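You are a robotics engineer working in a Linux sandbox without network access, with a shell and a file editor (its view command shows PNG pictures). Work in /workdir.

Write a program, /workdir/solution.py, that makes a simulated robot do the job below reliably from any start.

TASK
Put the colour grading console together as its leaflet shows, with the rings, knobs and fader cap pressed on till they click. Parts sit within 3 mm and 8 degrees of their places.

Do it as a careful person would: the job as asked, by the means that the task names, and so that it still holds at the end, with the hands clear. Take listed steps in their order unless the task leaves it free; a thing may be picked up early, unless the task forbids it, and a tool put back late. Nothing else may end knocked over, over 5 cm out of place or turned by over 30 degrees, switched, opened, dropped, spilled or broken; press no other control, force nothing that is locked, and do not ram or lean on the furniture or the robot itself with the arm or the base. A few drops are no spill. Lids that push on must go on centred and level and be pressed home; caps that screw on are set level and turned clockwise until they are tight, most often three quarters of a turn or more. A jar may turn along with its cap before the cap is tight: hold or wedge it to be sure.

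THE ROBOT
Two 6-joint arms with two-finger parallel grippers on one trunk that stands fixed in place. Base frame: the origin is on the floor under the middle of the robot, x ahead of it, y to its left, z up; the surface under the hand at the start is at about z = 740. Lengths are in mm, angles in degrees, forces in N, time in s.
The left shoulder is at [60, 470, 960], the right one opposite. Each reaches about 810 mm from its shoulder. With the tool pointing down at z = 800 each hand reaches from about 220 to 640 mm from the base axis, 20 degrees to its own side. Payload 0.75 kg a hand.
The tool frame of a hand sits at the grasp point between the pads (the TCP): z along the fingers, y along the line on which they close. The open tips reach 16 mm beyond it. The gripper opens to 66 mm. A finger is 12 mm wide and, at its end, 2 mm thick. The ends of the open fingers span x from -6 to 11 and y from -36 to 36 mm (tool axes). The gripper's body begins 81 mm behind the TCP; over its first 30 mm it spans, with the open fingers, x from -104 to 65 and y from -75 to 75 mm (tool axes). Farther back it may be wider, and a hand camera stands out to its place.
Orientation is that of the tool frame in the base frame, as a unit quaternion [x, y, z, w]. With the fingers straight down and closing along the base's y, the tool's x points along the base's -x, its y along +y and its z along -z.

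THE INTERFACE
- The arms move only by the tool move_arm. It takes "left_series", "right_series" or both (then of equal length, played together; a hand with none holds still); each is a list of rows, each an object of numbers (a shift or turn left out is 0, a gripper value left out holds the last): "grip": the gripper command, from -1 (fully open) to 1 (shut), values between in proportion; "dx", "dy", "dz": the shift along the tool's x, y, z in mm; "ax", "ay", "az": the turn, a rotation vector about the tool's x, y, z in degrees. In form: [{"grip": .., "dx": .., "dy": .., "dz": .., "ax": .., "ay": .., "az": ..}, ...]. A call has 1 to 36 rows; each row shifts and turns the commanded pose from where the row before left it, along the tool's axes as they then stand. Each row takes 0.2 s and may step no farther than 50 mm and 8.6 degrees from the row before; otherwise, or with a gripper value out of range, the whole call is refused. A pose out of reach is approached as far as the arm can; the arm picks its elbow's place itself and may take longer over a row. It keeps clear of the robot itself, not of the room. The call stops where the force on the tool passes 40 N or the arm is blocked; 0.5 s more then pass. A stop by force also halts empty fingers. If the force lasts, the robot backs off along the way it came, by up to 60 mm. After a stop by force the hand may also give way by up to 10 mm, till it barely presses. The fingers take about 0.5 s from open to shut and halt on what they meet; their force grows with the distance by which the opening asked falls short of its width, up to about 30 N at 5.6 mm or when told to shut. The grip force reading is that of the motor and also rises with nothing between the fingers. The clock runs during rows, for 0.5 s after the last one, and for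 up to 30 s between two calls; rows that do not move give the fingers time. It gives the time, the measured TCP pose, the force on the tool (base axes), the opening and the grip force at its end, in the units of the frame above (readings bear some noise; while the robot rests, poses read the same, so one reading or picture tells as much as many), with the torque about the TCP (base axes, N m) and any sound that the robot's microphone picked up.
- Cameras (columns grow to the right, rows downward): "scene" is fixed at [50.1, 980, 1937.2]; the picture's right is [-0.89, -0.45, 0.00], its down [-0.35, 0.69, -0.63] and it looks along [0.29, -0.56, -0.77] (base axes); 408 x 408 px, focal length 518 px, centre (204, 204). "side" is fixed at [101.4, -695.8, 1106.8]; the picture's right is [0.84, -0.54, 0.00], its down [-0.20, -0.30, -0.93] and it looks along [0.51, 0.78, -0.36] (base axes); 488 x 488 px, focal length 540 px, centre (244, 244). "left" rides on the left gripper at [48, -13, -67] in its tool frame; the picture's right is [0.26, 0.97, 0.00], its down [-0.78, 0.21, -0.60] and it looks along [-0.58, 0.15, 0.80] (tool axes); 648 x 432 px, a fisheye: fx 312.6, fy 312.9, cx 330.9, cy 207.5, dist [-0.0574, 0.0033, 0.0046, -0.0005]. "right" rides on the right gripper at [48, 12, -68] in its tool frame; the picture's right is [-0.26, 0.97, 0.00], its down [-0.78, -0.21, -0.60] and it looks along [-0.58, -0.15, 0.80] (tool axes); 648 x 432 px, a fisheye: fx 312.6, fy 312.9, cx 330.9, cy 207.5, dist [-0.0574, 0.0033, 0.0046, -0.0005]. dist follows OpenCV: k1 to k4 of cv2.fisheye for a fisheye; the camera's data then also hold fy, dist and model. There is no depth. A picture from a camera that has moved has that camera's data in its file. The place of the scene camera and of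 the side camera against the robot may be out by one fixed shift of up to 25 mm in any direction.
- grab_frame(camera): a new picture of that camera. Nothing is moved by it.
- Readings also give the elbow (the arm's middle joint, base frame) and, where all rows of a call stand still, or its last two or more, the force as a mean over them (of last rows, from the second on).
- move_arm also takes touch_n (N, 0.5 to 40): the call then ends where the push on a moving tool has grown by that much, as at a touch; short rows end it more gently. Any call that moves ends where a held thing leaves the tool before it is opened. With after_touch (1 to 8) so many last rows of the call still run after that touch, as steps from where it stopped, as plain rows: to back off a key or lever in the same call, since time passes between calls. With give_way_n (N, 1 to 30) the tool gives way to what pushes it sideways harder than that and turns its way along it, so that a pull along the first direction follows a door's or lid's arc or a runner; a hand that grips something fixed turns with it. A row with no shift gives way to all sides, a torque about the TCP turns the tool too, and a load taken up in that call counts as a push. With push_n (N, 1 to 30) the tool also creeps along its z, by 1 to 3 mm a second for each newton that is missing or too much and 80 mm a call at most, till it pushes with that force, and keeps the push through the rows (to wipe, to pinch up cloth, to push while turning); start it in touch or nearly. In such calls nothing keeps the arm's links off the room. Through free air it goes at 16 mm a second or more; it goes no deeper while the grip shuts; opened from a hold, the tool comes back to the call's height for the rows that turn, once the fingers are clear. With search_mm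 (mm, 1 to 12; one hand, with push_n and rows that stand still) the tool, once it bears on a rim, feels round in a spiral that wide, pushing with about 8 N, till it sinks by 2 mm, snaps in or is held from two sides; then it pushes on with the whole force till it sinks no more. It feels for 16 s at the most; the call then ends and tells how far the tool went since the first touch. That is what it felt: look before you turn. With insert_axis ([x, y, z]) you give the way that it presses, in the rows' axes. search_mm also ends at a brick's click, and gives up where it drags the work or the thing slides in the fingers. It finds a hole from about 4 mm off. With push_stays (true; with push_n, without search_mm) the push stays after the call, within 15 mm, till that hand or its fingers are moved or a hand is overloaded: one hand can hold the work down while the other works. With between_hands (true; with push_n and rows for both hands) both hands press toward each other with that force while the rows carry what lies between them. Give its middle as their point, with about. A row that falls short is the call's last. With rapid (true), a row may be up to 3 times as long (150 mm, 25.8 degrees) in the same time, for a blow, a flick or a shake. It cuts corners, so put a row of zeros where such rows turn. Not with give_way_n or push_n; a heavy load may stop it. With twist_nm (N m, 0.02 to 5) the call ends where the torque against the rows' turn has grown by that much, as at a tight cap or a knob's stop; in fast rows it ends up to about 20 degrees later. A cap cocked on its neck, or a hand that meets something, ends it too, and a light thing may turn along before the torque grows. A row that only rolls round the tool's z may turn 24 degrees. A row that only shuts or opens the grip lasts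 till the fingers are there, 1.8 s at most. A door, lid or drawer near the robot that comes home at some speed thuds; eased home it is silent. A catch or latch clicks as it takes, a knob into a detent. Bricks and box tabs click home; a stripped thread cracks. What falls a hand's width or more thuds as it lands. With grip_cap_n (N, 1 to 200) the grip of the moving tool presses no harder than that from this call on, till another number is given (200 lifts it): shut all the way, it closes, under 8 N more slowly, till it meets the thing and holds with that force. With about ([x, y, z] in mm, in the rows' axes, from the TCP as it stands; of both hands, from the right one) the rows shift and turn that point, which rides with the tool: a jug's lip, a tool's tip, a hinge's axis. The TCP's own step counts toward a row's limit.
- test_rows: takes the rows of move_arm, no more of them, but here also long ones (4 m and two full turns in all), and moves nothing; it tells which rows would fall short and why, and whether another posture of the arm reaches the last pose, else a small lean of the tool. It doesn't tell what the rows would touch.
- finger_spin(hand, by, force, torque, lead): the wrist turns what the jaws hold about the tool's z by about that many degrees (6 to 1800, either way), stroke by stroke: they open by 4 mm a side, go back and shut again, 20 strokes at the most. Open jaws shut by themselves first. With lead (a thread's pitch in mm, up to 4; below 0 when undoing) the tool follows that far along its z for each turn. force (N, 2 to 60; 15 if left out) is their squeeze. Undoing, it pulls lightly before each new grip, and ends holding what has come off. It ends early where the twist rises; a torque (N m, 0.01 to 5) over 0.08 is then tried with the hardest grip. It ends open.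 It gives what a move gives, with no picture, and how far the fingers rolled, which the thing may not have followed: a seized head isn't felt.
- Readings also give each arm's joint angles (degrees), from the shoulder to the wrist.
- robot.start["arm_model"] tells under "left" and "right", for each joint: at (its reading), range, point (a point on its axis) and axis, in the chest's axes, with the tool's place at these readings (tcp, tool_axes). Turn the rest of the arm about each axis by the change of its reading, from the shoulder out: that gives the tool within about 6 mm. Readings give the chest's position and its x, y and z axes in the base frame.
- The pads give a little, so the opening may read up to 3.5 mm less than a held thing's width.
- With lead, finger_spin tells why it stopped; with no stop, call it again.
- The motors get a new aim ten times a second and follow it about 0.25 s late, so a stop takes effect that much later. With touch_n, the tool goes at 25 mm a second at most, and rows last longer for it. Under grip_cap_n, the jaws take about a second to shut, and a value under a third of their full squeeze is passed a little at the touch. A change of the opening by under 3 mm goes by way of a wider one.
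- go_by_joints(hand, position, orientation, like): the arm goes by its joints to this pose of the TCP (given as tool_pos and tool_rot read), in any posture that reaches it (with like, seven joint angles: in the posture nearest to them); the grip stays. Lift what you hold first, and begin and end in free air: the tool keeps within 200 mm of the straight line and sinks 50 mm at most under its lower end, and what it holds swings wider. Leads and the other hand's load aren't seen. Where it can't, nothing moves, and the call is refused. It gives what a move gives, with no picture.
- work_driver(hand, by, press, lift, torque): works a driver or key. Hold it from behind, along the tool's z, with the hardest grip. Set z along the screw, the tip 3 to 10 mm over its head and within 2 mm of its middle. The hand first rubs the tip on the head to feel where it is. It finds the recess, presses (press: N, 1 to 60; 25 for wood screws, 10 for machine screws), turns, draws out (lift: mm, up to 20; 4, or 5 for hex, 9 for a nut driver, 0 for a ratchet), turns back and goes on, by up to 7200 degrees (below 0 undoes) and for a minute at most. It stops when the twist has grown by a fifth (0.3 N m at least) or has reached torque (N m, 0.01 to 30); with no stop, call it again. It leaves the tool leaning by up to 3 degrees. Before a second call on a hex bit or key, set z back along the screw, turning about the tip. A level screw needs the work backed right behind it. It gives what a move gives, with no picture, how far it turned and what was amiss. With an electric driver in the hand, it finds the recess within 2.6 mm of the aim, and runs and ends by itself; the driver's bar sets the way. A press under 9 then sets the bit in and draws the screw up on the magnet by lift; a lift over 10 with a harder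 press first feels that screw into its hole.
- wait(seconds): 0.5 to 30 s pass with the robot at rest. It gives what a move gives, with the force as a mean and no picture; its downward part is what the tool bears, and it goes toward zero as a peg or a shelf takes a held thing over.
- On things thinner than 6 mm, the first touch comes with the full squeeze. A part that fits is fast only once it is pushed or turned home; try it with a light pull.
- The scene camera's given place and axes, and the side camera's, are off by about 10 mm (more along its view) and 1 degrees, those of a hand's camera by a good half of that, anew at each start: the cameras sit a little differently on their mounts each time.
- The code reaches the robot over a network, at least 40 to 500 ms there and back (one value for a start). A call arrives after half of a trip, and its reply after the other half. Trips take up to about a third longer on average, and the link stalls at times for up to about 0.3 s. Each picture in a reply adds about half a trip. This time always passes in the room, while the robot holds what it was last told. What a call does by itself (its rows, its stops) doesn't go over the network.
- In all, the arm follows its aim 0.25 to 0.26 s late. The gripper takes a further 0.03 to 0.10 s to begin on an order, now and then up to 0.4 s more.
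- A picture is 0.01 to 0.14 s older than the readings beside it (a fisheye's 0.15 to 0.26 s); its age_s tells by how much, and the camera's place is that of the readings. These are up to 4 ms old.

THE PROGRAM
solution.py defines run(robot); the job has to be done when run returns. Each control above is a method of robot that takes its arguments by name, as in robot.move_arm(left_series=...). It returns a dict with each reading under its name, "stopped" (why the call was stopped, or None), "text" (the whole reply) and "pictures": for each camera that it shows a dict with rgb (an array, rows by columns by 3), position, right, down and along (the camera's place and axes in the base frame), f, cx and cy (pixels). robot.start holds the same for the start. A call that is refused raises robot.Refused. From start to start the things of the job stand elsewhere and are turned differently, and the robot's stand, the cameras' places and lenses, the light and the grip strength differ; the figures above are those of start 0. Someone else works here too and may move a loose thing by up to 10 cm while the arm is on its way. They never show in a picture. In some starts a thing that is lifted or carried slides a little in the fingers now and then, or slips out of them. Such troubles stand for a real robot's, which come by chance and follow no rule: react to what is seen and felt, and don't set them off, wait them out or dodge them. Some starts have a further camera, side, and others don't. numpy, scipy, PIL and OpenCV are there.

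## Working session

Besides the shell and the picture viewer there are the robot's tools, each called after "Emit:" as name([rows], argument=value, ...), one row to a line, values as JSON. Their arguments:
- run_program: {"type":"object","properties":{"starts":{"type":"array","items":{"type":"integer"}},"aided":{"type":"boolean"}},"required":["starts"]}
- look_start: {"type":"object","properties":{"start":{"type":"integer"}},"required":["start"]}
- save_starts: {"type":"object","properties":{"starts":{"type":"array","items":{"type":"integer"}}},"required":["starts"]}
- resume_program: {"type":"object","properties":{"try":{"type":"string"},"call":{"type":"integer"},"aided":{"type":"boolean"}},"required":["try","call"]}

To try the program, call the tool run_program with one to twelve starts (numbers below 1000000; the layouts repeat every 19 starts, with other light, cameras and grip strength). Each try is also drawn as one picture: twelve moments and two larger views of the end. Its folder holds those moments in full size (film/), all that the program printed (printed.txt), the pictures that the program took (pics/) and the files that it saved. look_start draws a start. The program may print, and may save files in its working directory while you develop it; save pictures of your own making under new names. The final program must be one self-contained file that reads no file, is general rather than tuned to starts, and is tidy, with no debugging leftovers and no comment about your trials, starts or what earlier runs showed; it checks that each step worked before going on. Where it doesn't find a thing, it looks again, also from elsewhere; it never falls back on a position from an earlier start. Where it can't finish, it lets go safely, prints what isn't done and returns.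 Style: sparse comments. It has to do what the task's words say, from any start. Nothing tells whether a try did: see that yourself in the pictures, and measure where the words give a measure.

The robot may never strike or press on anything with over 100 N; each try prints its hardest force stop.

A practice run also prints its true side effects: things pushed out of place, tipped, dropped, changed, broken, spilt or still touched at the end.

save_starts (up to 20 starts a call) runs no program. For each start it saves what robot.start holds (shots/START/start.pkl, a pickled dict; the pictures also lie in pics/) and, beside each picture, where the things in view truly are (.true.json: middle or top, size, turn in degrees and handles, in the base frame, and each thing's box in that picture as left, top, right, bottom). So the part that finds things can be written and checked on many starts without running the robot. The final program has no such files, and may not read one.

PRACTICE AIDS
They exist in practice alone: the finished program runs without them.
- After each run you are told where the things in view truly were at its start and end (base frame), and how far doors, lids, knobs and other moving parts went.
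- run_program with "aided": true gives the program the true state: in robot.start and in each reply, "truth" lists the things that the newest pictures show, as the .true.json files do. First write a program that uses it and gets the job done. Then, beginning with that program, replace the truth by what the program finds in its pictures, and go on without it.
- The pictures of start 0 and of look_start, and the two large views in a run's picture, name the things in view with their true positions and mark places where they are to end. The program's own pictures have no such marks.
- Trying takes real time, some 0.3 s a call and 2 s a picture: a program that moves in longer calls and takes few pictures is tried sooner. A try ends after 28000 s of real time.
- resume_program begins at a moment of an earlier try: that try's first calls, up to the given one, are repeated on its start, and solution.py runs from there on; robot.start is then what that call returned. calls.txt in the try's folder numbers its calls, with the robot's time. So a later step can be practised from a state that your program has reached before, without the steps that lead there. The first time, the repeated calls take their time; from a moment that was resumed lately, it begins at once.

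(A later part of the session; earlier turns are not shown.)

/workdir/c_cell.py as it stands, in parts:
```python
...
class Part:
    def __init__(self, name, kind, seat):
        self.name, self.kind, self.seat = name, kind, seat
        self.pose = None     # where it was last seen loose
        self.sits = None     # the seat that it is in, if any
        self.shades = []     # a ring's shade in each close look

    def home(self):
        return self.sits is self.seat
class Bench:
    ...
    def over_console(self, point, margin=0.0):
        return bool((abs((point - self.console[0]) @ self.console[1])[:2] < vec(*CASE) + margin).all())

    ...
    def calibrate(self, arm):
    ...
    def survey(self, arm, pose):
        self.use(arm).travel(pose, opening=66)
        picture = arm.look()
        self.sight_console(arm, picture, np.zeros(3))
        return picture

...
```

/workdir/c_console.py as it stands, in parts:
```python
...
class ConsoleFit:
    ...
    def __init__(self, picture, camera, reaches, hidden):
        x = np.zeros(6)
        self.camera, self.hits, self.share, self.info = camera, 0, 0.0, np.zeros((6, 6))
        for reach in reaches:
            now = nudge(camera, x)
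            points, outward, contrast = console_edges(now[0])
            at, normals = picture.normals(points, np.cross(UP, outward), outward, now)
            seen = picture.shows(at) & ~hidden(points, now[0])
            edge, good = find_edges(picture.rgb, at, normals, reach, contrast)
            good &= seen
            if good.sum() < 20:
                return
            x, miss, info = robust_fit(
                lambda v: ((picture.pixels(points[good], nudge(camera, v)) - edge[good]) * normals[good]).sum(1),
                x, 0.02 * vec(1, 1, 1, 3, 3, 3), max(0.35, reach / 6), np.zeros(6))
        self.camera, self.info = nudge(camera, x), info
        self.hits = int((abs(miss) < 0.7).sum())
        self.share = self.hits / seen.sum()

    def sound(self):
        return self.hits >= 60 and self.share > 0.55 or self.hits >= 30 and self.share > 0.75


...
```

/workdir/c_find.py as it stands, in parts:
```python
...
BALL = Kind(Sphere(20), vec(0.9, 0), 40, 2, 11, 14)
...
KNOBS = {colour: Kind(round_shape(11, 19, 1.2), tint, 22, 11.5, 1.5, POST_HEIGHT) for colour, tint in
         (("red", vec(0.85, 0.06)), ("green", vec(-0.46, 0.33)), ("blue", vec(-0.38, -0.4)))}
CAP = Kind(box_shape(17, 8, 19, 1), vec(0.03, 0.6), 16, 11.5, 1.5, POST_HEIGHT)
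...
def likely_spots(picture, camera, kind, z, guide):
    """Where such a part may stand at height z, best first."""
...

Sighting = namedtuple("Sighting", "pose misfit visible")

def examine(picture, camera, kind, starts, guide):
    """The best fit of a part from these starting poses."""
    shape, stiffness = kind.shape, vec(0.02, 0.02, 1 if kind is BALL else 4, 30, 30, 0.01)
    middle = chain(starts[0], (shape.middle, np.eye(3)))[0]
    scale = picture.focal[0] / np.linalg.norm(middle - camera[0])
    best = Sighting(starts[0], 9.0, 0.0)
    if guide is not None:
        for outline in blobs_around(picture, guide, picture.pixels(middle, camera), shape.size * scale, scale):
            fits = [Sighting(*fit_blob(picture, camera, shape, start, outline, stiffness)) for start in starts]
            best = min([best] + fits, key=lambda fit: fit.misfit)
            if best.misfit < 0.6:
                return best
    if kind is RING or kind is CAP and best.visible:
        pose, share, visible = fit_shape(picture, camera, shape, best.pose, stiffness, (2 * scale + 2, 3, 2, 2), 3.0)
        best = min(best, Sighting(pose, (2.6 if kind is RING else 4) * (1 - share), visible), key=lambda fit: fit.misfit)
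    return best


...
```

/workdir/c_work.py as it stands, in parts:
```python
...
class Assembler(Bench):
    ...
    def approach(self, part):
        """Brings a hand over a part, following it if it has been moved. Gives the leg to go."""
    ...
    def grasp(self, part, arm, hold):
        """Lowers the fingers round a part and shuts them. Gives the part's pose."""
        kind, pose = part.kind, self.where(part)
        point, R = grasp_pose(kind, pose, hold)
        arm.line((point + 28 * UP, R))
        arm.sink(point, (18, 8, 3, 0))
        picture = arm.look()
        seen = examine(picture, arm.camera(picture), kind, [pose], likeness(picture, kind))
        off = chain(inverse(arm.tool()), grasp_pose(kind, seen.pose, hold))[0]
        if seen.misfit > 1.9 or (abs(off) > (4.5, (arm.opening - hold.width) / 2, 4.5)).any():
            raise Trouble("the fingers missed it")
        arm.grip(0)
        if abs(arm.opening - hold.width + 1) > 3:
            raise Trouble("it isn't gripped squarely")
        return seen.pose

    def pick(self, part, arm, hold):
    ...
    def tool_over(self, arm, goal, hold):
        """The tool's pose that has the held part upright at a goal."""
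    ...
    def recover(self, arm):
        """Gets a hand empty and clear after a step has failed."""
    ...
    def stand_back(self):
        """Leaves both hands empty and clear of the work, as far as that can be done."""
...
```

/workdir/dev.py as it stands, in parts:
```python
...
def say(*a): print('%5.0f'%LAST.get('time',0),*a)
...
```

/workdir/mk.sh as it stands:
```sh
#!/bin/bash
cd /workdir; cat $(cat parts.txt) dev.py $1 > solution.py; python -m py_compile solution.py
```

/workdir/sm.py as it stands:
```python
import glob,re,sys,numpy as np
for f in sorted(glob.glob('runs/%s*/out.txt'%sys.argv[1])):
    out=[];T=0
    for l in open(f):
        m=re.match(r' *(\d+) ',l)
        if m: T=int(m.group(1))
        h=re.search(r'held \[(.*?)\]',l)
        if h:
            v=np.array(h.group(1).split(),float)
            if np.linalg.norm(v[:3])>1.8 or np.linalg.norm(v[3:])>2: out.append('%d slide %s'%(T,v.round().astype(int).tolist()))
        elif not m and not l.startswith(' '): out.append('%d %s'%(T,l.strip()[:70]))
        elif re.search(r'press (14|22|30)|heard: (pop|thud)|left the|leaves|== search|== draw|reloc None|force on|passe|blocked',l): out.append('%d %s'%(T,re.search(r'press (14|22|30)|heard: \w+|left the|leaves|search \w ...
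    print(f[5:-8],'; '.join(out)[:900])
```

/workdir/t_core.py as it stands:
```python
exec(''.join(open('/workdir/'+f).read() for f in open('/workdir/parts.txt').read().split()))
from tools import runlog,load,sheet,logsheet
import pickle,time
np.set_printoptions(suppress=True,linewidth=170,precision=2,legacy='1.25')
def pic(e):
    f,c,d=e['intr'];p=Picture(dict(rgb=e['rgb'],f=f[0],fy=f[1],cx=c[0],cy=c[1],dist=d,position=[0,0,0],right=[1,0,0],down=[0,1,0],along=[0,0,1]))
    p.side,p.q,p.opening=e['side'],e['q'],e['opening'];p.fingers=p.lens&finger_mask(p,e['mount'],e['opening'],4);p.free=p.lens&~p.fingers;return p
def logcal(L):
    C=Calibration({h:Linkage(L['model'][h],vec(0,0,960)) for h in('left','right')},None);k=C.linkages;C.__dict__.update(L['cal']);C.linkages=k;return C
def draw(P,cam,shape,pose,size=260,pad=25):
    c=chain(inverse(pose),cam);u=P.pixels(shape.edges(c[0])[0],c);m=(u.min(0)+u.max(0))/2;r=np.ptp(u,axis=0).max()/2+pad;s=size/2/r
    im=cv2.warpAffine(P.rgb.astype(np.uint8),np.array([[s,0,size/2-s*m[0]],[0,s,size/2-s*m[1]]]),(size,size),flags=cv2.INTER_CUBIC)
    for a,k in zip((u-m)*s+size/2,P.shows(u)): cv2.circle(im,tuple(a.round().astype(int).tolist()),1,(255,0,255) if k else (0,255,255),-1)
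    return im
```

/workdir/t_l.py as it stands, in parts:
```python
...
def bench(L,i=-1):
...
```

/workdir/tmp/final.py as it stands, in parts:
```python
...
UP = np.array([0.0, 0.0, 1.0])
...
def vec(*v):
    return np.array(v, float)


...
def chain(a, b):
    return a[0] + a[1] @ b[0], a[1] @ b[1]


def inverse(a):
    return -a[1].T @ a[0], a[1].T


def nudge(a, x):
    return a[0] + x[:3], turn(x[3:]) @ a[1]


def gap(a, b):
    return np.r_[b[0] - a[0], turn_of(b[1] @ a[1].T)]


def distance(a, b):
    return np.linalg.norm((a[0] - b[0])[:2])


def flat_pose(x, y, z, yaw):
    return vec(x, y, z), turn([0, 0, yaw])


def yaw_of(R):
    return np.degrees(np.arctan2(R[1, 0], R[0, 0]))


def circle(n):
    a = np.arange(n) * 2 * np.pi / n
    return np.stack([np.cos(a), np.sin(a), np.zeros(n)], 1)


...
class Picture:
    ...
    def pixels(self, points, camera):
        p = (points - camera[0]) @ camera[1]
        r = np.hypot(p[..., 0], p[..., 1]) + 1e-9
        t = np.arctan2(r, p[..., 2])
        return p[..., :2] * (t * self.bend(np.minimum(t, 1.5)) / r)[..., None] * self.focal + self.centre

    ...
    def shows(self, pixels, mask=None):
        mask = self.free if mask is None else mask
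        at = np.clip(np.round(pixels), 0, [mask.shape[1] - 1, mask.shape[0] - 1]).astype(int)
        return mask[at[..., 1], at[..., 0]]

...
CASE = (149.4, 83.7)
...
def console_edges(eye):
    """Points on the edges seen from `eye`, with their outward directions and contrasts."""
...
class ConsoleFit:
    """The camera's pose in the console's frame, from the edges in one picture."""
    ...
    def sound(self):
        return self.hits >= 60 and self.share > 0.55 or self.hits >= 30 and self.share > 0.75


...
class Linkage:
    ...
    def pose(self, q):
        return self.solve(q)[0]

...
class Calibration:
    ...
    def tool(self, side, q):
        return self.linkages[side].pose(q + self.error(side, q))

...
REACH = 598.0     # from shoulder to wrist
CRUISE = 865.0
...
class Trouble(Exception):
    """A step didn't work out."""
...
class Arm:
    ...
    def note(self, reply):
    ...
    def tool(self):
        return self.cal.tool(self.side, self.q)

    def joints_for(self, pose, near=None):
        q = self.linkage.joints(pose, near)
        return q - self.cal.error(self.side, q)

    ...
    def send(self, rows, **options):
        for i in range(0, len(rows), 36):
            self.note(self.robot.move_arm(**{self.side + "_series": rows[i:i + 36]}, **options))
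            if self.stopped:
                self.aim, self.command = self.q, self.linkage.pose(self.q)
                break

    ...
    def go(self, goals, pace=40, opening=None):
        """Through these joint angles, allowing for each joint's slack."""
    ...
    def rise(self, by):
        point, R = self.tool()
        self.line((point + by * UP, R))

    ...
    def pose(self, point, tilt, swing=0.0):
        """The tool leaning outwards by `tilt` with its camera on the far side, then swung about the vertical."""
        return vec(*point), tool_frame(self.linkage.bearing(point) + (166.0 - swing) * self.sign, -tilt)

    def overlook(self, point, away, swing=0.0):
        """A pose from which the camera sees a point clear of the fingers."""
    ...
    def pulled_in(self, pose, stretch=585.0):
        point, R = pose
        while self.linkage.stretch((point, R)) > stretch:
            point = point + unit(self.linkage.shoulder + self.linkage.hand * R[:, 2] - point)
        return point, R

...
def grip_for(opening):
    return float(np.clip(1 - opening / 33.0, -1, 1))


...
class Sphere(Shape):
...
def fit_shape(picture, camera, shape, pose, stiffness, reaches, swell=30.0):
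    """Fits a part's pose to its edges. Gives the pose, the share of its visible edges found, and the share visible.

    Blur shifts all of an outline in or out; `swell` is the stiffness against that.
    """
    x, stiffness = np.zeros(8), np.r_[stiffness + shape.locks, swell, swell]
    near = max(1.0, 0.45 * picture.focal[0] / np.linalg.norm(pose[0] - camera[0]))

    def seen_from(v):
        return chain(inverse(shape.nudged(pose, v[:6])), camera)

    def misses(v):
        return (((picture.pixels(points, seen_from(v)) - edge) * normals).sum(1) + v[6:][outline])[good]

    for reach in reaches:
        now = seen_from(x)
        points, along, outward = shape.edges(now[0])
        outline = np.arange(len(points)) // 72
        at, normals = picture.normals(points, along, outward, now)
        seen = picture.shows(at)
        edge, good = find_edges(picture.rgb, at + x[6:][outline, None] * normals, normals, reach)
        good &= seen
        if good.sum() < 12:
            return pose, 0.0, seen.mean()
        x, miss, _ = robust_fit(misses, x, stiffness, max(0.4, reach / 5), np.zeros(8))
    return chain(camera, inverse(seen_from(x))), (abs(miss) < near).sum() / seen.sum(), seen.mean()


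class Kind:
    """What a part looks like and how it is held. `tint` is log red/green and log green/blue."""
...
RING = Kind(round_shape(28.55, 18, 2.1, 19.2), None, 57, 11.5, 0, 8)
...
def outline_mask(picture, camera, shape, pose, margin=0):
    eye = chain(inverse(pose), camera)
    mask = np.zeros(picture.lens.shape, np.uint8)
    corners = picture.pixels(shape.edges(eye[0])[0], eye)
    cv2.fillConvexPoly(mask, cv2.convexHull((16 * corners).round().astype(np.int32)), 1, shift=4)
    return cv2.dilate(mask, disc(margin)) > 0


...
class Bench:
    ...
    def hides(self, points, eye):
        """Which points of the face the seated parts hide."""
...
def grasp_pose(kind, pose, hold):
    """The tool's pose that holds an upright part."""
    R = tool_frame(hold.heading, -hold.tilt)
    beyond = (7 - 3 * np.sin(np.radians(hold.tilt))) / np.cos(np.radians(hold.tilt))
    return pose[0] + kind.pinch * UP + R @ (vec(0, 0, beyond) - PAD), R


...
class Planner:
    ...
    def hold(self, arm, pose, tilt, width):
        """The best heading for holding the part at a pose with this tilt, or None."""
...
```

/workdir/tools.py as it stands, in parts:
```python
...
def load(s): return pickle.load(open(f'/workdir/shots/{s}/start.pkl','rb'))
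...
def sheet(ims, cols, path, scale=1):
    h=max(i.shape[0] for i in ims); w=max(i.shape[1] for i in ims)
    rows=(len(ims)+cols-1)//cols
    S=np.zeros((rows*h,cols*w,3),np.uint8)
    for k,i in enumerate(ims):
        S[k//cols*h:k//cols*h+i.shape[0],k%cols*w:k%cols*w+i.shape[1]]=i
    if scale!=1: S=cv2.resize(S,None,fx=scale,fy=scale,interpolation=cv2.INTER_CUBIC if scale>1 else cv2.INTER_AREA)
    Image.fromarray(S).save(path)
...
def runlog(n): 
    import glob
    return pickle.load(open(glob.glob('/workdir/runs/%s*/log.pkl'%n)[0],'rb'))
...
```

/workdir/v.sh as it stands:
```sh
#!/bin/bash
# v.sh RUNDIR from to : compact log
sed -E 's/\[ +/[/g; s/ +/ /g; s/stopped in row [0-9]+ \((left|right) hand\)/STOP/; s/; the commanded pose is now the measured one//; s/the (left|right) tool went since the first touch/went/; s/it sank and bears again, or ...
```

```bash
cd /workdir; python sm.py 016 | cut -c1-700; ./v.sh 016_start112 225 302 | head -40
```

```text
016_start112 212 black ring: the fingers missed it; 224 black ring: the fingers missed it; 237 black ring: the fingers missed it; 248 black ring: the fingers missed it; 260 black ring: the fingers missed it; 273 black ring: the fingers missed it; 284 black ring: the fingers missed it; 296 black ring: the fingers missed it; 296 Stopped: the black ring can't be put in; 296 Not done: black ring, grey ring, white ring, red knob, green knob, blu
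016_start126 540 The console is assembled.
016_start131 112 right trackball: the fingers missed it; 648 The console is assembled.
016_start132 563 press 14; 658 The console is assembled.
016_start133 559 The console is assembled.
016_start134 519 slide [3, 0, 2, -1, 0, -1]; 585 The console is assembled.
016_start135 166 slide [-2, 0, 2, 0, 0, 0]; 496 press 14; 686 The console is assembled.
016_start136 606 slide [-1, 1, 4, 0, 0, 0]; 689 The console is assembled.
016_start137 584 The console is assembled.
016_start138 639 The console is assembled.
016_start139 217 slide [-2, 0, 5, 0, 0, 0]; 591 The console is assembled.
016_start140 350 white ring: it can't be lined up with its seat; 447 white ring: it can't be lined up with its seat; 545 white ring: it can't be lined up with its seat; 640 white ring: it can't be lined up with its seat; 743 white ring: it can't be lined up with its seat; 831 heard: snap; 835 search green knob; 923 press 14; 1070 The console is assembled.
 227 leg right cost 7 tilt 17 w 57 head -152 -117 [672.1 -314.0 737.8] -> [466.5 -4.1 769.2] 0.0s
 230 #44 shade -1.02 [672.1 -314.2 737.8]
 230 #44 reloc 0.2
 237 #45 bottom [-0.5 0.5 -0.1 0.0 0.0 0.0 ] mis 2.01 vis 0.94 tool [2.9 -1.7 10.1]
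black ring: the fingers missed it
 240 leg right cost 7 tilt 17 w 57 head -152 -117 [672.1 -314.2 737.8] -> [466.5 -4.1 769.2] 0.0s
 243 #46 shade -1.00 [672.1 -314.1 737.9]
 243 #46 reloc 0.1
 248 #47 bottom [-0.4 0.5 -0.1 0.0 0.0 0.0 ] mis 1.94 vis 0.95 tool [1.5 -0.8 10.5]
black ring: the fingers missed it
 252 leg right cost 7 tilt 17 w 57 head -152 -117 [672.1 -314.1 737.9] -> [466.5 -4.1 769.2] 0.0s
 254 #48 shade -1.02 [672.0 -314.0 737.9]
 254 #48 reloc 0.2
 260 #49 bottom [-0.7 0.2 -0.1 0.0 0.0 0.0 ] mis 1.98 vis 0.96 tool [3.8 -0.3 9.4]
black ring: the fingers missed it
 263 leg right cost 7 tilt 17 w 57 head -152 -117 [672.0 -314.0 737.9] -> [466.5 -4.1 769.2] 0.0s
 266 #50 shade -1.01 [672.1 -314.1 737.9]
 266 #50 reloc 0.2
 273 #51 bottom [-0.5 0.4 -0.1 0.0 0.0 0.0 ] mis 2.16 vis 0.95 tool [4.4 -0.5 8.8]
black ring: the fingers missed it
 276 leg right cost 7 tilt 17 w 57 head -152 -117 [672.1 -314.1 737.9] -> [466.5 -4.1 769.2] 0.0s
 279 #52 shade -1.00 [672.1 -313.9 737.8]
 279 #52 reloc 0.2
 284 #53 bottom [-0.8 0.4 -0.1 0.0 0.0 -0.0 ] mis 2.04 vis 0.97 tool [1.5 -0.1 10.3]
black ring: the fingers missed it
 288 leg right cost 7 tilt 17 w 57 head -152 -117 [672.1 -313.9 737.8] -> [466.5 -4.1 769.2] 0.0s
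 290 #54 shade -1.02 [672.0 -314.2 737.9]
 290 #54 reloc 0.4
 296 #55 bottom [-0.1 0.6 -0.1 0.0 0.0 0.0 ] mis 1.97 vis 0.94 tool [1.3 -1.9 9.9]
black ring: the fingers missed it
Stopped: the black ring can't be put in
Not done: black ring, grey ring, white ring, red knob, green knob, blue knob, fader cap
 302 END
 302 cpu 27.925029704 pics 56 calls 263
```

```bash
cd /workdir && cat > t_a.py <<'E'
from t_l import *
L=runlog('016_start112')
ims=[]
for i in (45,47):
    e=L['log'][i];P=pic(e);cam=e['camera']
    ims.append(draw(P,cam,RING.shape,e['seen'],480))
    ims.append(cv2.resize(P.rgb.astype(np.uint8),(720,480)))
print(L['cal']['values'], L['cal']['height'],L['cal']['cost'])
sheet([np.hstack(ims[:2]),np.hstack(ims[2:])],1,'tmp/a.png')
E
python t_a.py | cut -c1-300; grep fingers runs/01[56]_start112/out.txt | head -4 | cut -c1-200; ./v.sh 016_start140 300 352 | head -50
```

```text
{'left': array([ 0.79,  0.17, -0.46, -1.11, -0.77, -2.15,  0.02,  0.02,  0.05, -0.01, -7.42,  1.85,  9.27,  0.31, -0.29,  0.12]), 'right': array([ 0.84, -0.39,  0.4 , -2.46, -0.83, -3.51,  0.05,  0.07, -0.02, -0.4 , -0.26,  1.16,  5.35,  0.01,  0.01, -0.24])} 770.1809941696679 172.0520230088239
runs/015_start112/out.txt:   24 fingers right [-0.3  1.2  5.5  0.1 -0.1 -0.2] shares [0.66, 0.65, 0.64, 0.63, 0.32, 0.28, 0.27, 0.26, 0.25, 0.23]
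runs/015_start112/out.txt:   69 fingers left [-7.8  1.7  9.   0.3 -0.2  0.1] shares [0.73, 0.72, 0.71, 0.53, 0.34, 0.33, 0.31, 0.3, 0.28, 0.2]
runs/015_start112/out.txt:black ring: the fingers missed it
runs/015_start112/out.txt:black ring: the fingers missed it
 302 #56 held [-0.1 0.0 0.2 0.0 0.0 0.0 ] share 0.67 op 55.7
 302 #56 con False part off [1.9 0.4 46.1]
 309 #57 held [0.1 -0.0 -0.3 0.0 0.0 0.0 ] share 0.68 op 55.7
 309 #57 con [-0.3 -0.1 0.3 -0.1] hits 80 0.83 part off [0.3 0.3 136.7]
 312 #58 held [-0.1 0.0 0.2 0.0 0.0 0.0 ] share 0.68 op 55.7
 312 #58 con False part off [1.3 0.1 43.0 ]
 319 #59 held [0.1 -0.0 -0.2 0.1 0.0 0.0 ] share 0.65 op 55.7
 319 #59 con [0.4 0.4 -0.4 0.1] hits 76 0.82 part off [-0.8 -0.3 135.4]
 321 #60 held [-0.1 0.0 0.2 -0.0 0.0 -0.0 ] share 0.65 op 55.7
 321 #60 con False part off [1.8 -0.4 47.0 ]
 329 #61 held [0.1 -0.0 -0.2 0.0 -0.1 0.0 ] share 0.67 op 55.7
 329 #61 con [-0.2 -0.0 0.3 -0.0 ] hits 74 0.78 part off [1.8 0.6 136.7]
 331 #62 held [-0.1 0.0 0.3 -0.0 0.0 -0.0 ] share 0.62 op 55.7
 331 #62 con False part off [1.8 -0.5 46.2]
 339 #63 held [0.1 -0.0 -0.3 0.1 -0.1 0.0 ] share 0.67 op 55.7
 339 #63 con [0.1 0.1 -0.4 -0.0 ] hits 80 0.84 part off [1.3 -0.2 135.9]
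 342 #64 held [-0.1 0.0 0.3 -0.1 0.0 -0.0 ] share 0.69 op 55.7
 342 #64 con False part off [1.8 -1.3 45.5]
 350 #65 held [0.1 -0.0 -0.2 0.0 -0.0 0.0 ] share 0.66 op 55.7
 350 #65 con [0.2 -0.4 0.1 -0.0 ] hits 73 0.78 part off [0.4 -0.4 134.8]
white ring: it can't be lined up with its seat
```

View /workdir/tmp/a.png

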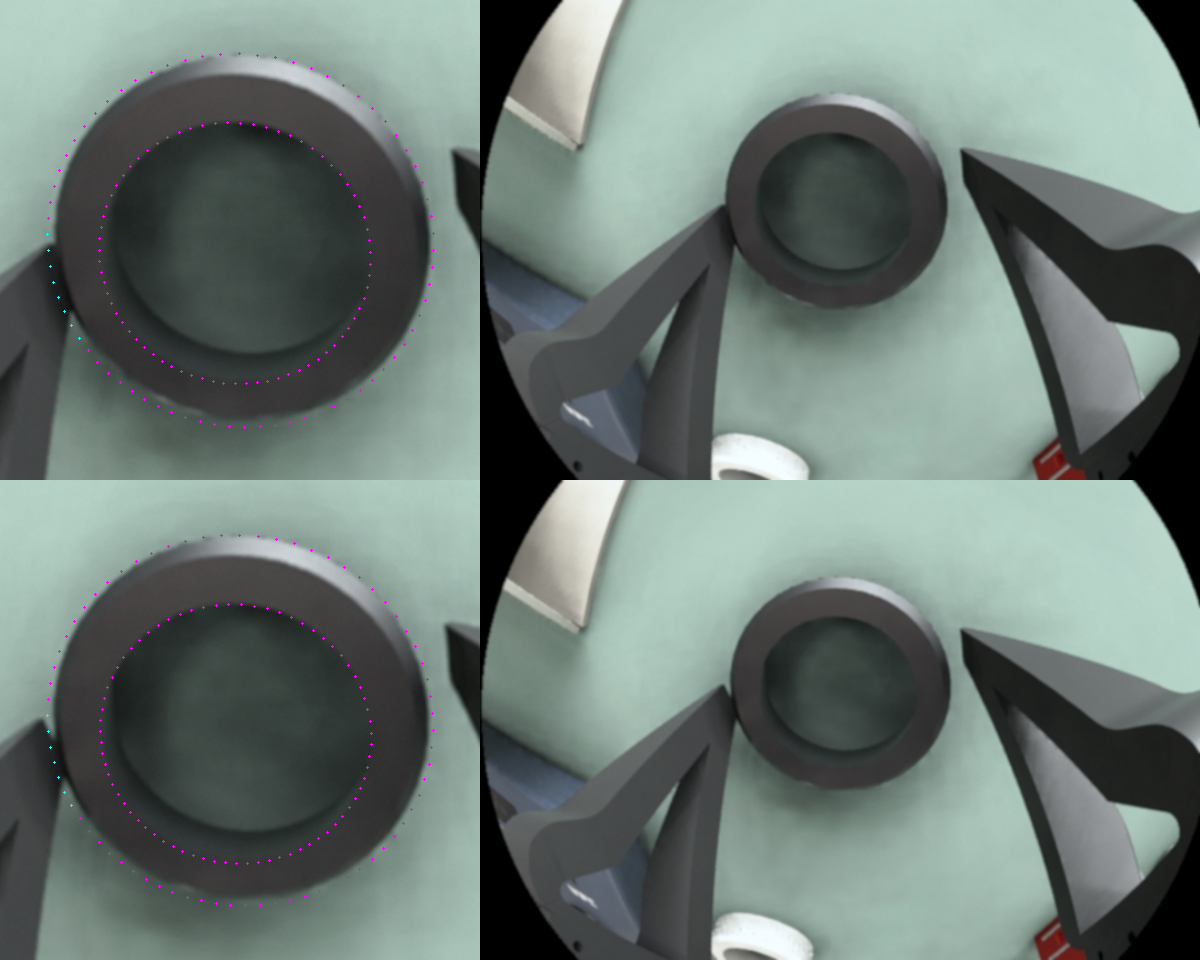

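```bash
cd /workdir && cat > t_a.py <<'E'
from t_l import *
L=runlog('016_start140')
ims=[]
for i in (58,59):
    e=L['log'][i];P=pic(e);cam=e['camera'];B=bench(L,i)
    P.free&=~outline_mask(P,e['mount'],RING.shape,e['held'],5)
    ex=chain(inverse(e['console']),cam)
    for reaches in ((4,3,2),(14, 10, 6, 4, 2.5, 2)):
        f=ConsoleFit(P,ex,reaches,B.hides);print(i,f.hits,f.share,gap(ex,f.camera))
    pts,_,_=console_edges(ex[0]);at=P.pixels(pts,ex);seen=P.shows(at)&~B.hides(pts,ex[0])
    im=(255*(P.rgb/255)**.7).astype(np.uint8)
    for a in at[seen]: cv2.circle(im,tuple(a.round().astype(int).tolist()),1,(255,0,255),-1)
    ims.append(im)
sheet(ims,2,'tmp/a.png',1.3)
E
python t_a.py | cut -c1-300; grep -c "con False" runs/01[56]*/out.txt | tr '\n' ' '; grep -h "con False part off \[" runs/01[56]*/out.txt | wc -l;  grep -c "con False part off \[" runs/01[56]*/out.txt | tr '\n' ' '
```

```text
58 48 0.6 [ 0.08 -0.5   1.04  0.12 -0.16 -0.12]
58 51 0.6375 [-0.02 -0.24  0.98  0.03 -0.23 -0.07]
59 76 0.8172043010752689 [ 1.72 -4.71  0.91  1.16  0.31 -0.05]
59 77 0.8279569892473119 [ 1.67 -4.4   0.92  1.08  0.29 -0.04]
runs/015_start112/out.txt:2 runs/015_start113/out.txt:1 runs/015_start114/out.txt:0 runs/015_start115/out.txt:0 runs/015_start116/out.txt:2 runs/015_start117/out.txt:2 runs/015_start118/out.txt:0 runs/015_start123/out.txt:0 runs/015_start124/out.txt:2 runs/015_start126/out.txt:1 runs/015_start129/out.txt:3 runs/015_start130/out.txt:2 runs/016_start112/out.txt:2 runs/016_start126/out.txt:1 runs/016_start131/out.txt:2 runs/016_start132/out.txt:1 runs/016_start133/out.txt:0 runs/016_start134/out.txt:0 runs/016_start135/out.txt:2 runs/016_start136/out.txt:1 runs/016_start137/out.txt:0 runs/016_start138/out.txt:4 runs/016_start139/out.txt:0 runs/016_start140/out.txt:32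 38
runs/015_start112/out.txt:0 runs/015_start113/out.txt:0 runs/015_start114/out.txt:0 runs/015_start115/out.txt:0 runs/015_start116/out.txt:0 runs/015_start117/out.txt:0 runs/015_start118/out.txt:0 runs/015_start123/out.txt:0 runs/015_start124/out.txt:0 runs/015_start126/out.txt:0 runs/015_start129/out.txt:0 runs/015_start130/out.txt:2 runs/016_start112/out.txt:0 runs/016_start126/out.txt:0 runs/016_start131/out.txt:1 runs/016_start132/out.txt:0 runs/016_start133/out.txt:0 runs/016_start134/out.txt:0 runs/016_start135/out.txt:0 runs/016_start136/out.txt:0 runs/016_start137/out.txt:0 runs/016_start138/out.txt:4 runs/016_start139/out.txt:0 runs/016_start140/out.txt:31 
```

View /workdir/tmp/a.png

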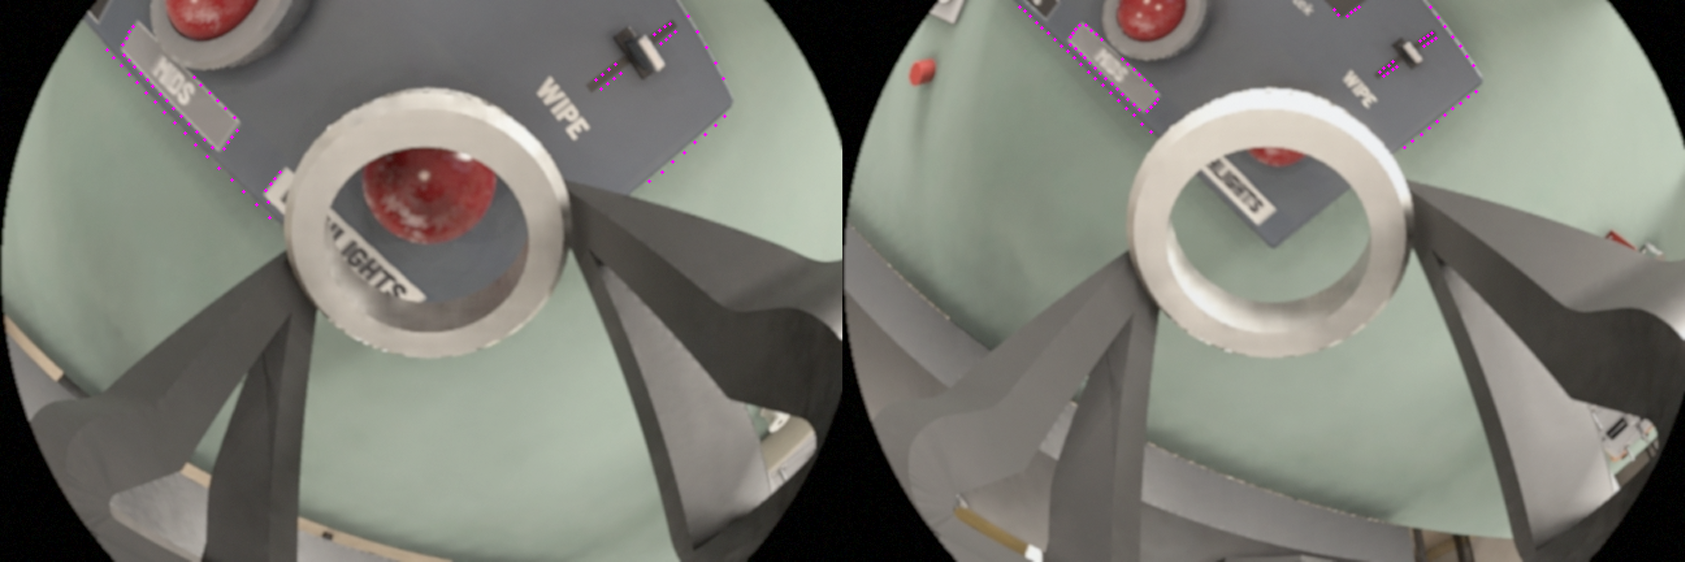

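```bash
cd /workdir && ./v.sh 016_start134 510 540 | cut -c1-140 | head -12; echo; ./v.sh 016_start135 150 185 | cut -c1-140| head -12; echo; ./v.sh 016_start136 595 625 | cut -c1-140| head -10; echo; ./v.sh 016_start139 200 235 | cut -c1-140| head -12
```

```text
 515 #90 bottom [-0.6 -0.8 -1.7 -0.0 0.0 -3.2] mis 0.46 vis 1.00 tool [1.5 1.1 11.2]
 519 #91 held [3.2 -0.2 1.8 -0.7 -0.4 -0.8] share 0.00 op 15.7
 531 #92 held [-0.0 0.4 -0.0 0.0 0.0 -0.0 ] share 0.62 op 15.7
 538 press 2 [0.4 0.4 -1.4] True

 156 #25 bottom [-0.1 -0.4 0.9 -0.0 -0.0 -0.0 ] mis 0.28 vis 1.00 tool [2.8 0.9 9.8]
 161 #26 held [-0.1 0.1 -0.5 0.0 -0.0 -0.0 ] share 0.77 op 38.1
 166 #27 held [-2.0 -0.1 1.7 -0.0 0.0 0.0 ] share 0.71 op 38.1
 166 #27 con [-0.7 0.5 -0.2 0.2] hits 122 0.74 part off [-3.0 2.9 40.5]
 172 #28 held [-0.0 -0.0 0.2 -0.0 0.0 0.0 ] share 0.84 op 38.1
 172 #28 con [-0.1 -0.2 -0.2 0.1] hits 103 0.68 part off [-0.6 -0.0 18.0 ]
 172 seat error [-0.6 -0.0 7.0 ] False
 184 #29 con [0.4 0.4 0.3 -0.1] hits 146 0.74 part off 
 184 #29 seated middle trackball True
 184 == install left trackball call 119
 184 leg left cost 8 tilt 20 w 40 head 131 121 [531.2 144.0 763.1] -> [512.4 15.7 783.2] 0.1s

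 596 #86 bottom [0.3 -0.1 -1.1 0.0 -0.0 0.3] mis 0.22 vis 1.00 tool [3.1 -0.6 9.9]
 601 #87 held [0.4 -0.0 0.1 -0.0 0.0 0.0 ] share 0.67 op 15.4
 606 #88 held [-0.7 0.7 3.5 0.1 0.5 0.4] share 0.81 op 15.4
 614 press 2 [2.7 -0.8 -0.2] True
 618 leg right cost 22 tilt 14 w 34 head -90 189 [340.0 0.0 737.8] -> [616.5 -189.8 771.6] 2.9s

 200 #36 reloc 4.6
 207 #37 bottom [0.3 0.1 0.2 0.0 0.0 0.0 ] mis 0.13 vis 1.00 tool [5.4 -1.3 8.5]
 212 #38 held [0.2 0.3 -0.6 -0.0 0.0 0.0 ] share 0.86 op 38.6
 217 #39 held [-2.1 -0.1 4.6 0.0 0.0 -0.0 ] share 0.69 op 38.6
 217 #39 con [0.4 -0.1 0.4 0.1] hits 160 0.95 part off [1.0 -0.3 49.4]
 222 #40 held [0.2 -0.2 -0.4 -0.0 0.0 0.0 ] share 0.80 op 38.6
 222 #40 con [0.1 0.1 -0.1 -0.0 ] hits 133 0.91 part off [-0.6 -0.1 16.7]
 222 seat error [-0.6 -0.1 5.7] False
 229 #41 con [-0.2 -0.4 0.2 -0.0 ] hits 156 0.91 part off 
 229 #41 seated left trackball True
 229 == install black ring call 178
 229 == inspect black ring call 178
```

```bash
cd /workdir && python - <<'E'
def rep(a,b):
    global s
    assert s.count(a)==1,a
    s=s.replace(a,b)
s=open('c_find.py').read()
rep("vec(0.02, 0.02, 1 if kind is BALL else 4, 30, 30, 0.01)","vec(0.02, 0.02, ZS if kind is RING else 1 if kind is BALL else 4, 30, 30, 0.01)")
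rep("(2 * scale + 2, 3, 2, 2), 3.0)","(2 * scale + 2, 3, 2, 2), SW)")
rep("Sighting = namedtuple","ZS,SW=1,3\nSighting = namedtuple")
open('c_find.py','w').write(s)
E
cat > t_r.py <<'E'
from t_l import *
import sys,t_core
G=t_core.__dict__;res=[]
for d in sorted(glob.glob('runs/01[456]*'))[int(sys.argv[1])::2]:
    L=pickle.load(open(d+'/log.pkl','rb'))
    for i,e in enumerate(L['log'][:80]):
        if e['side']!='right' or e['part'] or not any(k in e['tag'] for k in('black','white','grey')): continue
        P=pic(e);cam=e['camera'];c=e['console']
        known=[v[0] for k,v in e['poses'].items() if 'ring' in k and v]
        if 'put_in' in e['tag']:
            if 'console1' not in e: continue
            spots=[chain(e['console1'],(v,np.eye(3)))[0] for k,v in e['sits'].items() if 'ring' in k][-1:];known=spots;tag='seat'
        elif 'pick' in e['tag']:
            if 'seen' not in e: continue
            spots=[min(known,key=lambda k:np.linalg.norm(k-e['seen'][0]))];tag='bottom'
        else: spots=[s for s in likely_spots(P,cam,RING,e['table'],None) if not (abs((s-c[0])@c[1])[:2]<vec(*CASE)).all()];tag='look'
        for s in spots:
            row=[d[5:],i,s,min([np.linalg.norm(s[:2]-k[:2]) for k in known]+[999]),np.linalg.norm(s-cam[0]),tag]
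            for zs,sw in ((4,3),(1,3),(1,6),(.5,3),(.5,6)):
                G['SW']=sw;G['ZS']=zs;r=examine(P,cam,RING,[flat_pose(*s,0)],None);row.append((r.misfit,r.visible,*(r.pose[0]-s)))
            res.append(row)
pickle.dump(res,open('tmp/r%s.pkl'%sys.argv[1],'wb'))
E
(python t_r.py 0 & python t_r.py 1; wait) 2>&1 | tail -3; cat > t_r2.py <<'E'
import pickle,numpy as np
np.set_printoptions(suppress=True,precision=2,linewidth=170)
R=pickle.load(open('tmp/r0.pkl','rb'))+pickle.load(open('tmp/r1.pkl','rb'))
T=[r for r in R if r[3]<6 and r[6][1]>.75 and r[5]=='look'];F=[r for r in R if r[3]>25 and r[6][1]>.6]
for nm,S in (('seat',[r for r in R if r[5]=='seat']),('bottom',[r for r in R if r[5]=='bottom']),('near',[r for r in T if r[4]<175]),('mid',[r for r in T if 175<=r[4]<260]),('far',[r for r in T if r[4]>=260]),('false',F)):
    a=np.array([[x[0] for x in r[6:]] for r in S]);z=np.array([[x[4] for x in r[6:]] for r in S]);print(nm,len(a),'<1.7',(a<1.7).mean(0),'p90',np.percentile(a,90,axis=0),'max',np.sort(a,0)[-2],'z',z.mean(0),z.std(0))
for r in F:
    if min(x[0] for x in r[6:])<1.7: print(r[0],r[1],r[2][:2].round(),round(r[4]),np.array([x[0] for x in r[6:]]))
E
python t_r2.py | head -40
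```

```text
seat 102 <1.7 [1. 1. 1. 1. 1.] p90 [0.88 0.9  0.94 0.92 0.91] max [1.03 1.12 1.1  1.05 1.12] z [0.02 0.09 0.09 0.11 0.1 ] [0.09 0.42 0.49 0.52 0.55]
bottom 112 <1.7 [0.92 0.99 0.99 0.99 0.99] p90 [1.29 1.11 1.13 1.09 1.17] max [2.15 1.26 1.39 1.37 1.46] z [ 0.05 -0.03 -0.09 -0.04 -0.1 ] [0.19 0.78 0.83 0.84 0.88]
near 133 <1.7 [1. 1. 1. 1. 1.] p90 [0.81 0.79 0.84 0.88 0.94] max [1.14 1.17 1.21 1.44 1.48] z [-0.08 -0.51 -0.63 -0.79 -0.9 ] [0.14 0.88 1.08 1.23 1.34]
mid 199 <1.7 [1. 1. 1. 1. 1.] p90 [0.67 0.69 0.68 0.65 0.7 ] max [0.83 0.79 0.9  0.74 0.87] z [-0.03 -0.34 -0.55 -0.63 -0.81] [0.06 0.54 0.79 0.95 1.11]
far 17 <1.7 [1. 1. 1. 1. 1.] p90 [0.57 0.61 0.65 0.56 0.58] max [0.58 0.64 0.72 0.56 0.6 ] z [-0.01 -0.13 -0.27 -0.34 -0.53] [0.02 0.24 0.41 0.61 0.83]
false 714 <1.7 [0.02 0.02 0.02 0.02 0.02] p90 [2.6 2.6 2.6 2.6 2.6] max [2.6 2.6 2.6 2.6 2.6] z [-0.   -0.02 -0.02 -0.05 -0.05] [0.01 0.12 0.14 0.37 0.4 ]
015_start112 44 [ 517. -307.] 257 [0.33 0.42 0.39 0.46 0.5 ]
015_start124 44 [ 663. -256.] 196 [0.38 0.38 0.47 0.51 0.43]
015_start129 44 [ 692. -289.] 366 [0.2  0.2  0.22 0.18 0.2 ]
015_start129 44 [524. 101.] 466 [1.68 1.68 1.82 1.68 1.72]
015_start129 44 [380.  86.] 463 [1.68 1.79 1.73 1.73 1.73]
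015_start129 44 [455. 101.] 464 [1.57 1.52 1.75 1.55 1.66]
015_start129 50 [ 650. -245.] 290 [0.34 0.36 0.52 0.31 0.42]
016_start112 37 [ 517. -308.] 255 [0.19 0.15 0.39 0.21 0.54]
016_start135 36 [ 489. -472.] 267 [1.66 1.66 1.85 1.66 1.85]
016_start137 45 [ 637. -307.] 174 [0.63 0.45 0.61 0.43 0.49]
016_start139 45 [ 477. -287.] 261 [1.71 1.66 1.66 1.64 1.66]
014_start105 43 [ 664. -254.] 198 [0.51 0.4  0.6  0.36 0.42]
015_start117 53 [ 405. -281.] 155 [0.39 0.36 0.36 0.36 0.39]
015_start117 54 [ 405. -281.] 208 [0.52 0.52 0.5  0.52 0.52]
015_start123 59 [ 622. -336.] 157 [0.05 0.05 0.02 0.05 0.02]
015_start123 60 [ 623. -335.] 204 [0.45 0.43 0.45 0.43 0.43]
```

```bash
cd /workdir && python - <<'E'
def rep(a,b):
    global s
    assert s.count(a)==1,a
    s=s.replace(a,b)
s=open('c_find.py').read()
rep("ZS if kind is RING else 1 if kind is BALL else 4","1 if kind in (BALL, RING) else 4")
rep(", SW)",", 3.0)")
rep("ZS,SW=1,3\n","")
open('c_find.py','w').write(s)
E
cat > t_c.py <<'E'
from t_l import *
import sys
rng=np.random.default_rng(0);res=[]
for d in sorted(glob.glob('runs/01[56]*'))[int(sys.argv[1])::2]:
    L=pickle.load(open(d+'/log.pkl','rb'))
    for i,e in enumerate(L['log']):
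        if 'console1' not in e or 'calibrate' in e['tag']: continue
        lost=e['console1'][0] is e['console'][0] or (e['console1'][0]==e['console'][0]).all()
        if not lost and i%3: continue
        P=pic(e);cam=e['camera'];B=bench(L,i)
        if 'held' in e:
            n=e['part'];kind=BALL if 'ball' in n else RING if 'ring' in n else CAP if 'cap' in n else KNOBS['red']
            P.free&=~outline_mask(P,e['mount'],kind.shape,e['held'],5)
        for k in range(5):
            c=e['console']
            if k: a=rng.uniform(0,6.28) if k>2 else np.radians(yaw_of(c[1])+90*rng.integers(4));r=rng.uniform(10,100);c=nudge(c,vec(r*np.cos(a),r*np.sin(a),0,0,0,rng.uniform(-15,15)*(k>2)))
            ex=chain(inverse(c),cam);f=ConsoleFit(P,ex,(4,3,2),B.hides);g=gap(ex,f.camera)
            res.append((d[5:],i,lost,k,f.hits,f.share,np.linalg.norm(g[:3]),np.linalg.norm(g[3:]),bool(e['part']),f.sound()))
pickle.dump(res,open('tmp/c%s.pkl'%sys.argv[1],'wb'))
E
(python t_c.py 0 & python t_c.py 1; wait) 2>&1 | tail -3; python - <<'E'
import pickle,numpy as np
R=pickle.load(open('/workdir/tmp/c0.pkl','rb'))+pickle.load(open('/workdir/tmp/c1.pkl','rb'))
print('lost');print([(r[0][2:3]+r[0][-3:],r[1],r[4],round(r[5],2),round(r[6],1),round(r[7],1),r[8]) for r in R if r[2] and r[3]==0 and (r[0][-3:]!='140' or r[1]<66)].__repr__().replace('np.float64','').replace(' ',''))
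for ks in((1,2),(3,4)):
    F=[r for r in R if r[3] in ks];print(len(F),'sound',sum(r[9] for r in F),'weak',[(r[4],round(float(r[5]),2),round(float(r[6]),1),round(float(r[7]),1)) for r in F if r[4]>=22 and r[5]>.42][:25])
a=np.array([r[4:8] for r in R if r[3]==0 and not r[2]]);print(np.percentile(a,[1,5,50,95,99],axis=0).round(2))
E
```

```text
lost
[('5112',43,0,0.0,(0.0),(0.0),False),('5112',45,0,0.0,(0.0),(0.0),False),('5116',42,0,0.0,(0.0),(0.0),False),('5116',43,0,0.0,(0.0),(0.0),False),('5124',43,0,0.0,(0.0),(0.0),False),('5124',73,0,0.0,(0.0),(0.0),False),('5129',42,0,0.0,(0.0),(0.0),False),('5129',45,0,0.0,(0.0),(0.0),False),('5129',51,0,0.0,(0.0),(0.0),False),('6112',36,0,0.0,(0.0),(0.0),False),('6112',38,0,0.0,(0.0),(0.0),False),('6131',38,0,0.0,(0.0),(0.0),False),('6131',56,47,(0.7),(0.7),(0.3),True),('6135',36,0,0.0,(0.0),(0.0),False),('6135',37,0,0.0,(0.0),(0.0),False),('5113',42,0,0.0,(0.0),(0.0),False),('5117',44,0,0.0,(0.0),(0.0),False),('5117',54,0,0.0,(0.0),(0.0),False),('5126',54,0,0.0,(0.0),(0.0),False),('5130',54,51,(0.74),(1.2),(0.3),True),('5130',55,57,(0.72),(4.3),(0.7),True),('6126',43,0,0.0,(0.0),(0.0),False),('6132',42,0,0.0,(0.0),(0.0),False),('6136',42,0,0.0,(0.0),(0.0),False),('6138',60,52,(0.7),(0.6),(0.2),True),('6138',62,52,(0.7),(1.5),(0.3),True),('6138',64,49,(0.66),(2.5),(0.9),True),('6138',66,49,(0.66),(1.3),(0.4),True),('6140',36,0,0.0,(0.0),(0.0),False),('6140',54,50,(0.62),(0.7),(0.2),True),('6140',56,43,(0.54),(0.6),(0.1),True),('6140',58,48,(0.6),(1.2),(0.2),True),('6140',60,53,(0.65),(0.6),(0.1),True),('6140',62,49,(0.6),(1.1),(0.3),True),('6140',64,54,(0.68),(0.9),(0.2),True)]
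760 sound 4 weak [(55, 0.55, 1.8, 1.0), (23, 0.45, 16.1, 4.0), (37, 0.51, 2.1, 0.1), (100, 0.44, 1.0, 0.2), (25, 0.46, 2.8, 0.8), (57, 0.49, 4.2, 1.6), (65, 0.5, 4.6, 1.3), (70, 0.57, 1.7, 0.8), (51, 0.44, 6.2, 1.4), (35, 0.51, 2.7, 1.6), (49, 0.42, 2.8, 0.9), (36, 0.53, 1.9, 0.6), (67, 0.43, 1.7, 0.3), (60, 0.47, 2.4, 0.2), (75, 0.43, 9.0, 1.8), (64, 0.47, 1.1, 0.5), (91, 0.68, 1.5, 0.3), (38, 0.59, 14.9, 4.4), (45, 0.63, 44.6, 9.8), (58, 0.44, 0.4, 0.1), (86, 0.68, 3.0, 0.3), (53, 0.42, 1.1, 0.1), (84, 0.52, 1.4, 0.2), (52, 0.49, 7.0, 1.2), (75, 0.47, 3.3, 0.6)]
760 sound 1 weak [(85, 0.62, 0.6, 0.5)]
[[3.1190e+01 6.7000e-01 1.3000e-01 5.0000e-02]
 [5.2950e+01 7.3000e-01 2.9000e-01 8.0000e-02]
 [1.1700e+02 8.5000e-01 7.7000e-01 2.1000e-01]
 [2.0500e+02 9.7000e-01 4.9400e+00 1.1100e+00]
 [2.2581e+02 9.9000e-01 8.5900e+00 2.3300e+00]]
```

```bash
cd /workdir && python - <<'E'
def rep(a,b):
    global s
    assert s.count(a)==1,a
    s=s.replace(a,b)
s=open('c_console.py').read()
rep("self.camera, self.hits, self.share, self.info = camera, 0, 0.0, np.zeros((6, 6))","self.camera, self.info, self.hits, self.share, self.stray = camera, np.zeros((6, 6)), 0, 0.0, 0.0")
rep("self.camera, self.info = nudge(camera, x), info","self.camera, self.info, self.stray = nudge(camera, x), info, np.linalg.norm(x[:3])")
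rep('''        return self.hits >= 60 and self.share > 0.55 or self.hits >= 30 and self.share > 0.75
''','''        """Fewer edges will do where they lie just as expected."""
        return (self.hits >= 60 and self.share > 0.55 or self.hits >= 30 and self.share > 0.75
                or self.hits >= 30 and self.share > 0.48 and self.stray < 5)
''')
open('c_console.py','w').write(s)
s=open('c_work.py').read()
rep('''        off = chain(inverse(arm.tool()), grasp_pose(kind, seen.pose, hold))[0]
        if seen.misfit > 1.9 or (abs(off) > (4.5, (arm.opening - hold.width) / 2, 4.5)).any():
            raise Trouble("the fingers missed it")
''','''        if seen.misfit < 1.9:
            pose = seen.pose
        elif not (part.doubted and distance(part.doubted, pose) < 3):   # unless it was found here once more
            part.doubted = pose
            raise Trouble("it isn't seen between the fingers")
        off = chain(inverse(arm.tool()), grasp_pose(kind, pose, hold))[0]
        if (abs(off) > (4.5, (arm.opening - hold.width) / 2, 4.5)).any():
            raise Trouble("the fingers missed it")
''')
rep("        return seen.pose\n","        return pose\n")
open('c_work.py','w').write(s)
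s=open('c_cell.py').read()
rep("        self.shades = []     # a ring's shade in each close look\n","        self.shades = []     # a ring's shade in each close look\n        self.doubted = None  # where the fingers didn't find it\n")
open('c_cell.py','w').write(s)
E
cat > e9.py <<'E'
# drop test: every part is let fall once in mid-carry
exec(open('/workdir/e8.py').read()) if False else None
import random
RNG=random.Random()
def truths(robot):
    out={}
    for c in ('scene','left','right'):
        for t in robot.grab_frame(camera=c).get('truth') or []:
            if any(k in t['name'] for k in('trackball','trim','fader')): out[t['name'],tuple(t['centre'])]=t
    return list(out.values())
def drop_run(robot):
    job=Assembler(robot)
    for arm in job.arms: job.calibrate(arm)
    for part in job.parts:
        try:
            route,seat,stop=job.approach(part);arm=route.arm
            job.pick(part,arm,route.pick)
            p,R=job.tool_over(arm,stop,route.place);q0=arm.q
            top=arm.pulled_in((vec(*p[:2],CRUISE),R),REACH-3);now=arm.tool()
            t=RNG.choice([0,RNG.random(),RNG.random()])
            if t:
                a=arm.joints_for(arm.pulled_in((vec(*now[0][:2],CRUISE),now[1]),REACH-3),arm.q);b=arm.joints_for(top)
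                arm.go([a,a+(b-a)*t])
            at=chain(arm.tool(),arm.held)[0]
            arm.send([{'grip':grip_for(arm.opening+5)}]);arm.part=None
            arm.note(robot.wait(seconds=4));arm.rise(60)
            nm=part.name.replace('right ','').replace('middle ','').replace('left ','').split()
            T=[x for x in truths(robot) if all(k in x['name'] for k in nm) and ('ring' in x['name'])==('ring' in nm)]
            say('DROP',part.name,'t %.2f'%t,at,'con',job.over_console(at),[{k:v for k,v in x.items() if k not in('box','name','handles')} for x in T])
            picture=job.survey(arm,arm.overlook(at*(1,1,0)+740*UP,220))
            job.parts[job.parts.index(part)].pose=flat_pose(-500,0,0,0);part.kind=Kind(Sphere(1),vec(1,0),1,1,1,1)
        except (Trouble,Stuck) as e:
            say('trouble',part.name,e)
            for arm in job.arms: job.recover(arm)
    job.stand_back()
run0=drop_run
E
cat dev.py | tail -5 | cut -c1-200; head -c 600 e8.py
```

```text
def _(old,self,side,m,info):
    say('fingers',side,gap(self.mounts[side],m),'shares',np.sort(LAST.pop('sh'))[::-1][:10].round(2).tolist());old(self,side,m,info)
@hook(None,'fit_fingers')
def _(old,*a):
    r=old(*a);LAST.setdefault('sh',[]).append(r[0]);return r
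run0=run
@hook(Assembler,'__init__')
def _(old,self,robot):
    CELL.append(self);old(self,robot)
def run(robot):
    try: run0(Spy(robot));say('END')
    except Exception: say('CRASH',traceback.format_exc()[-900:])
    finally: save(CELL[0],robot);say('cpu',time.process_time(),'pics',len(LOG),'calls',LAST['n'])
```

```bash
cd /workdir && sed -i '2d' e9.py && ./mk.sh e9.py
```

```text
(no output)
```

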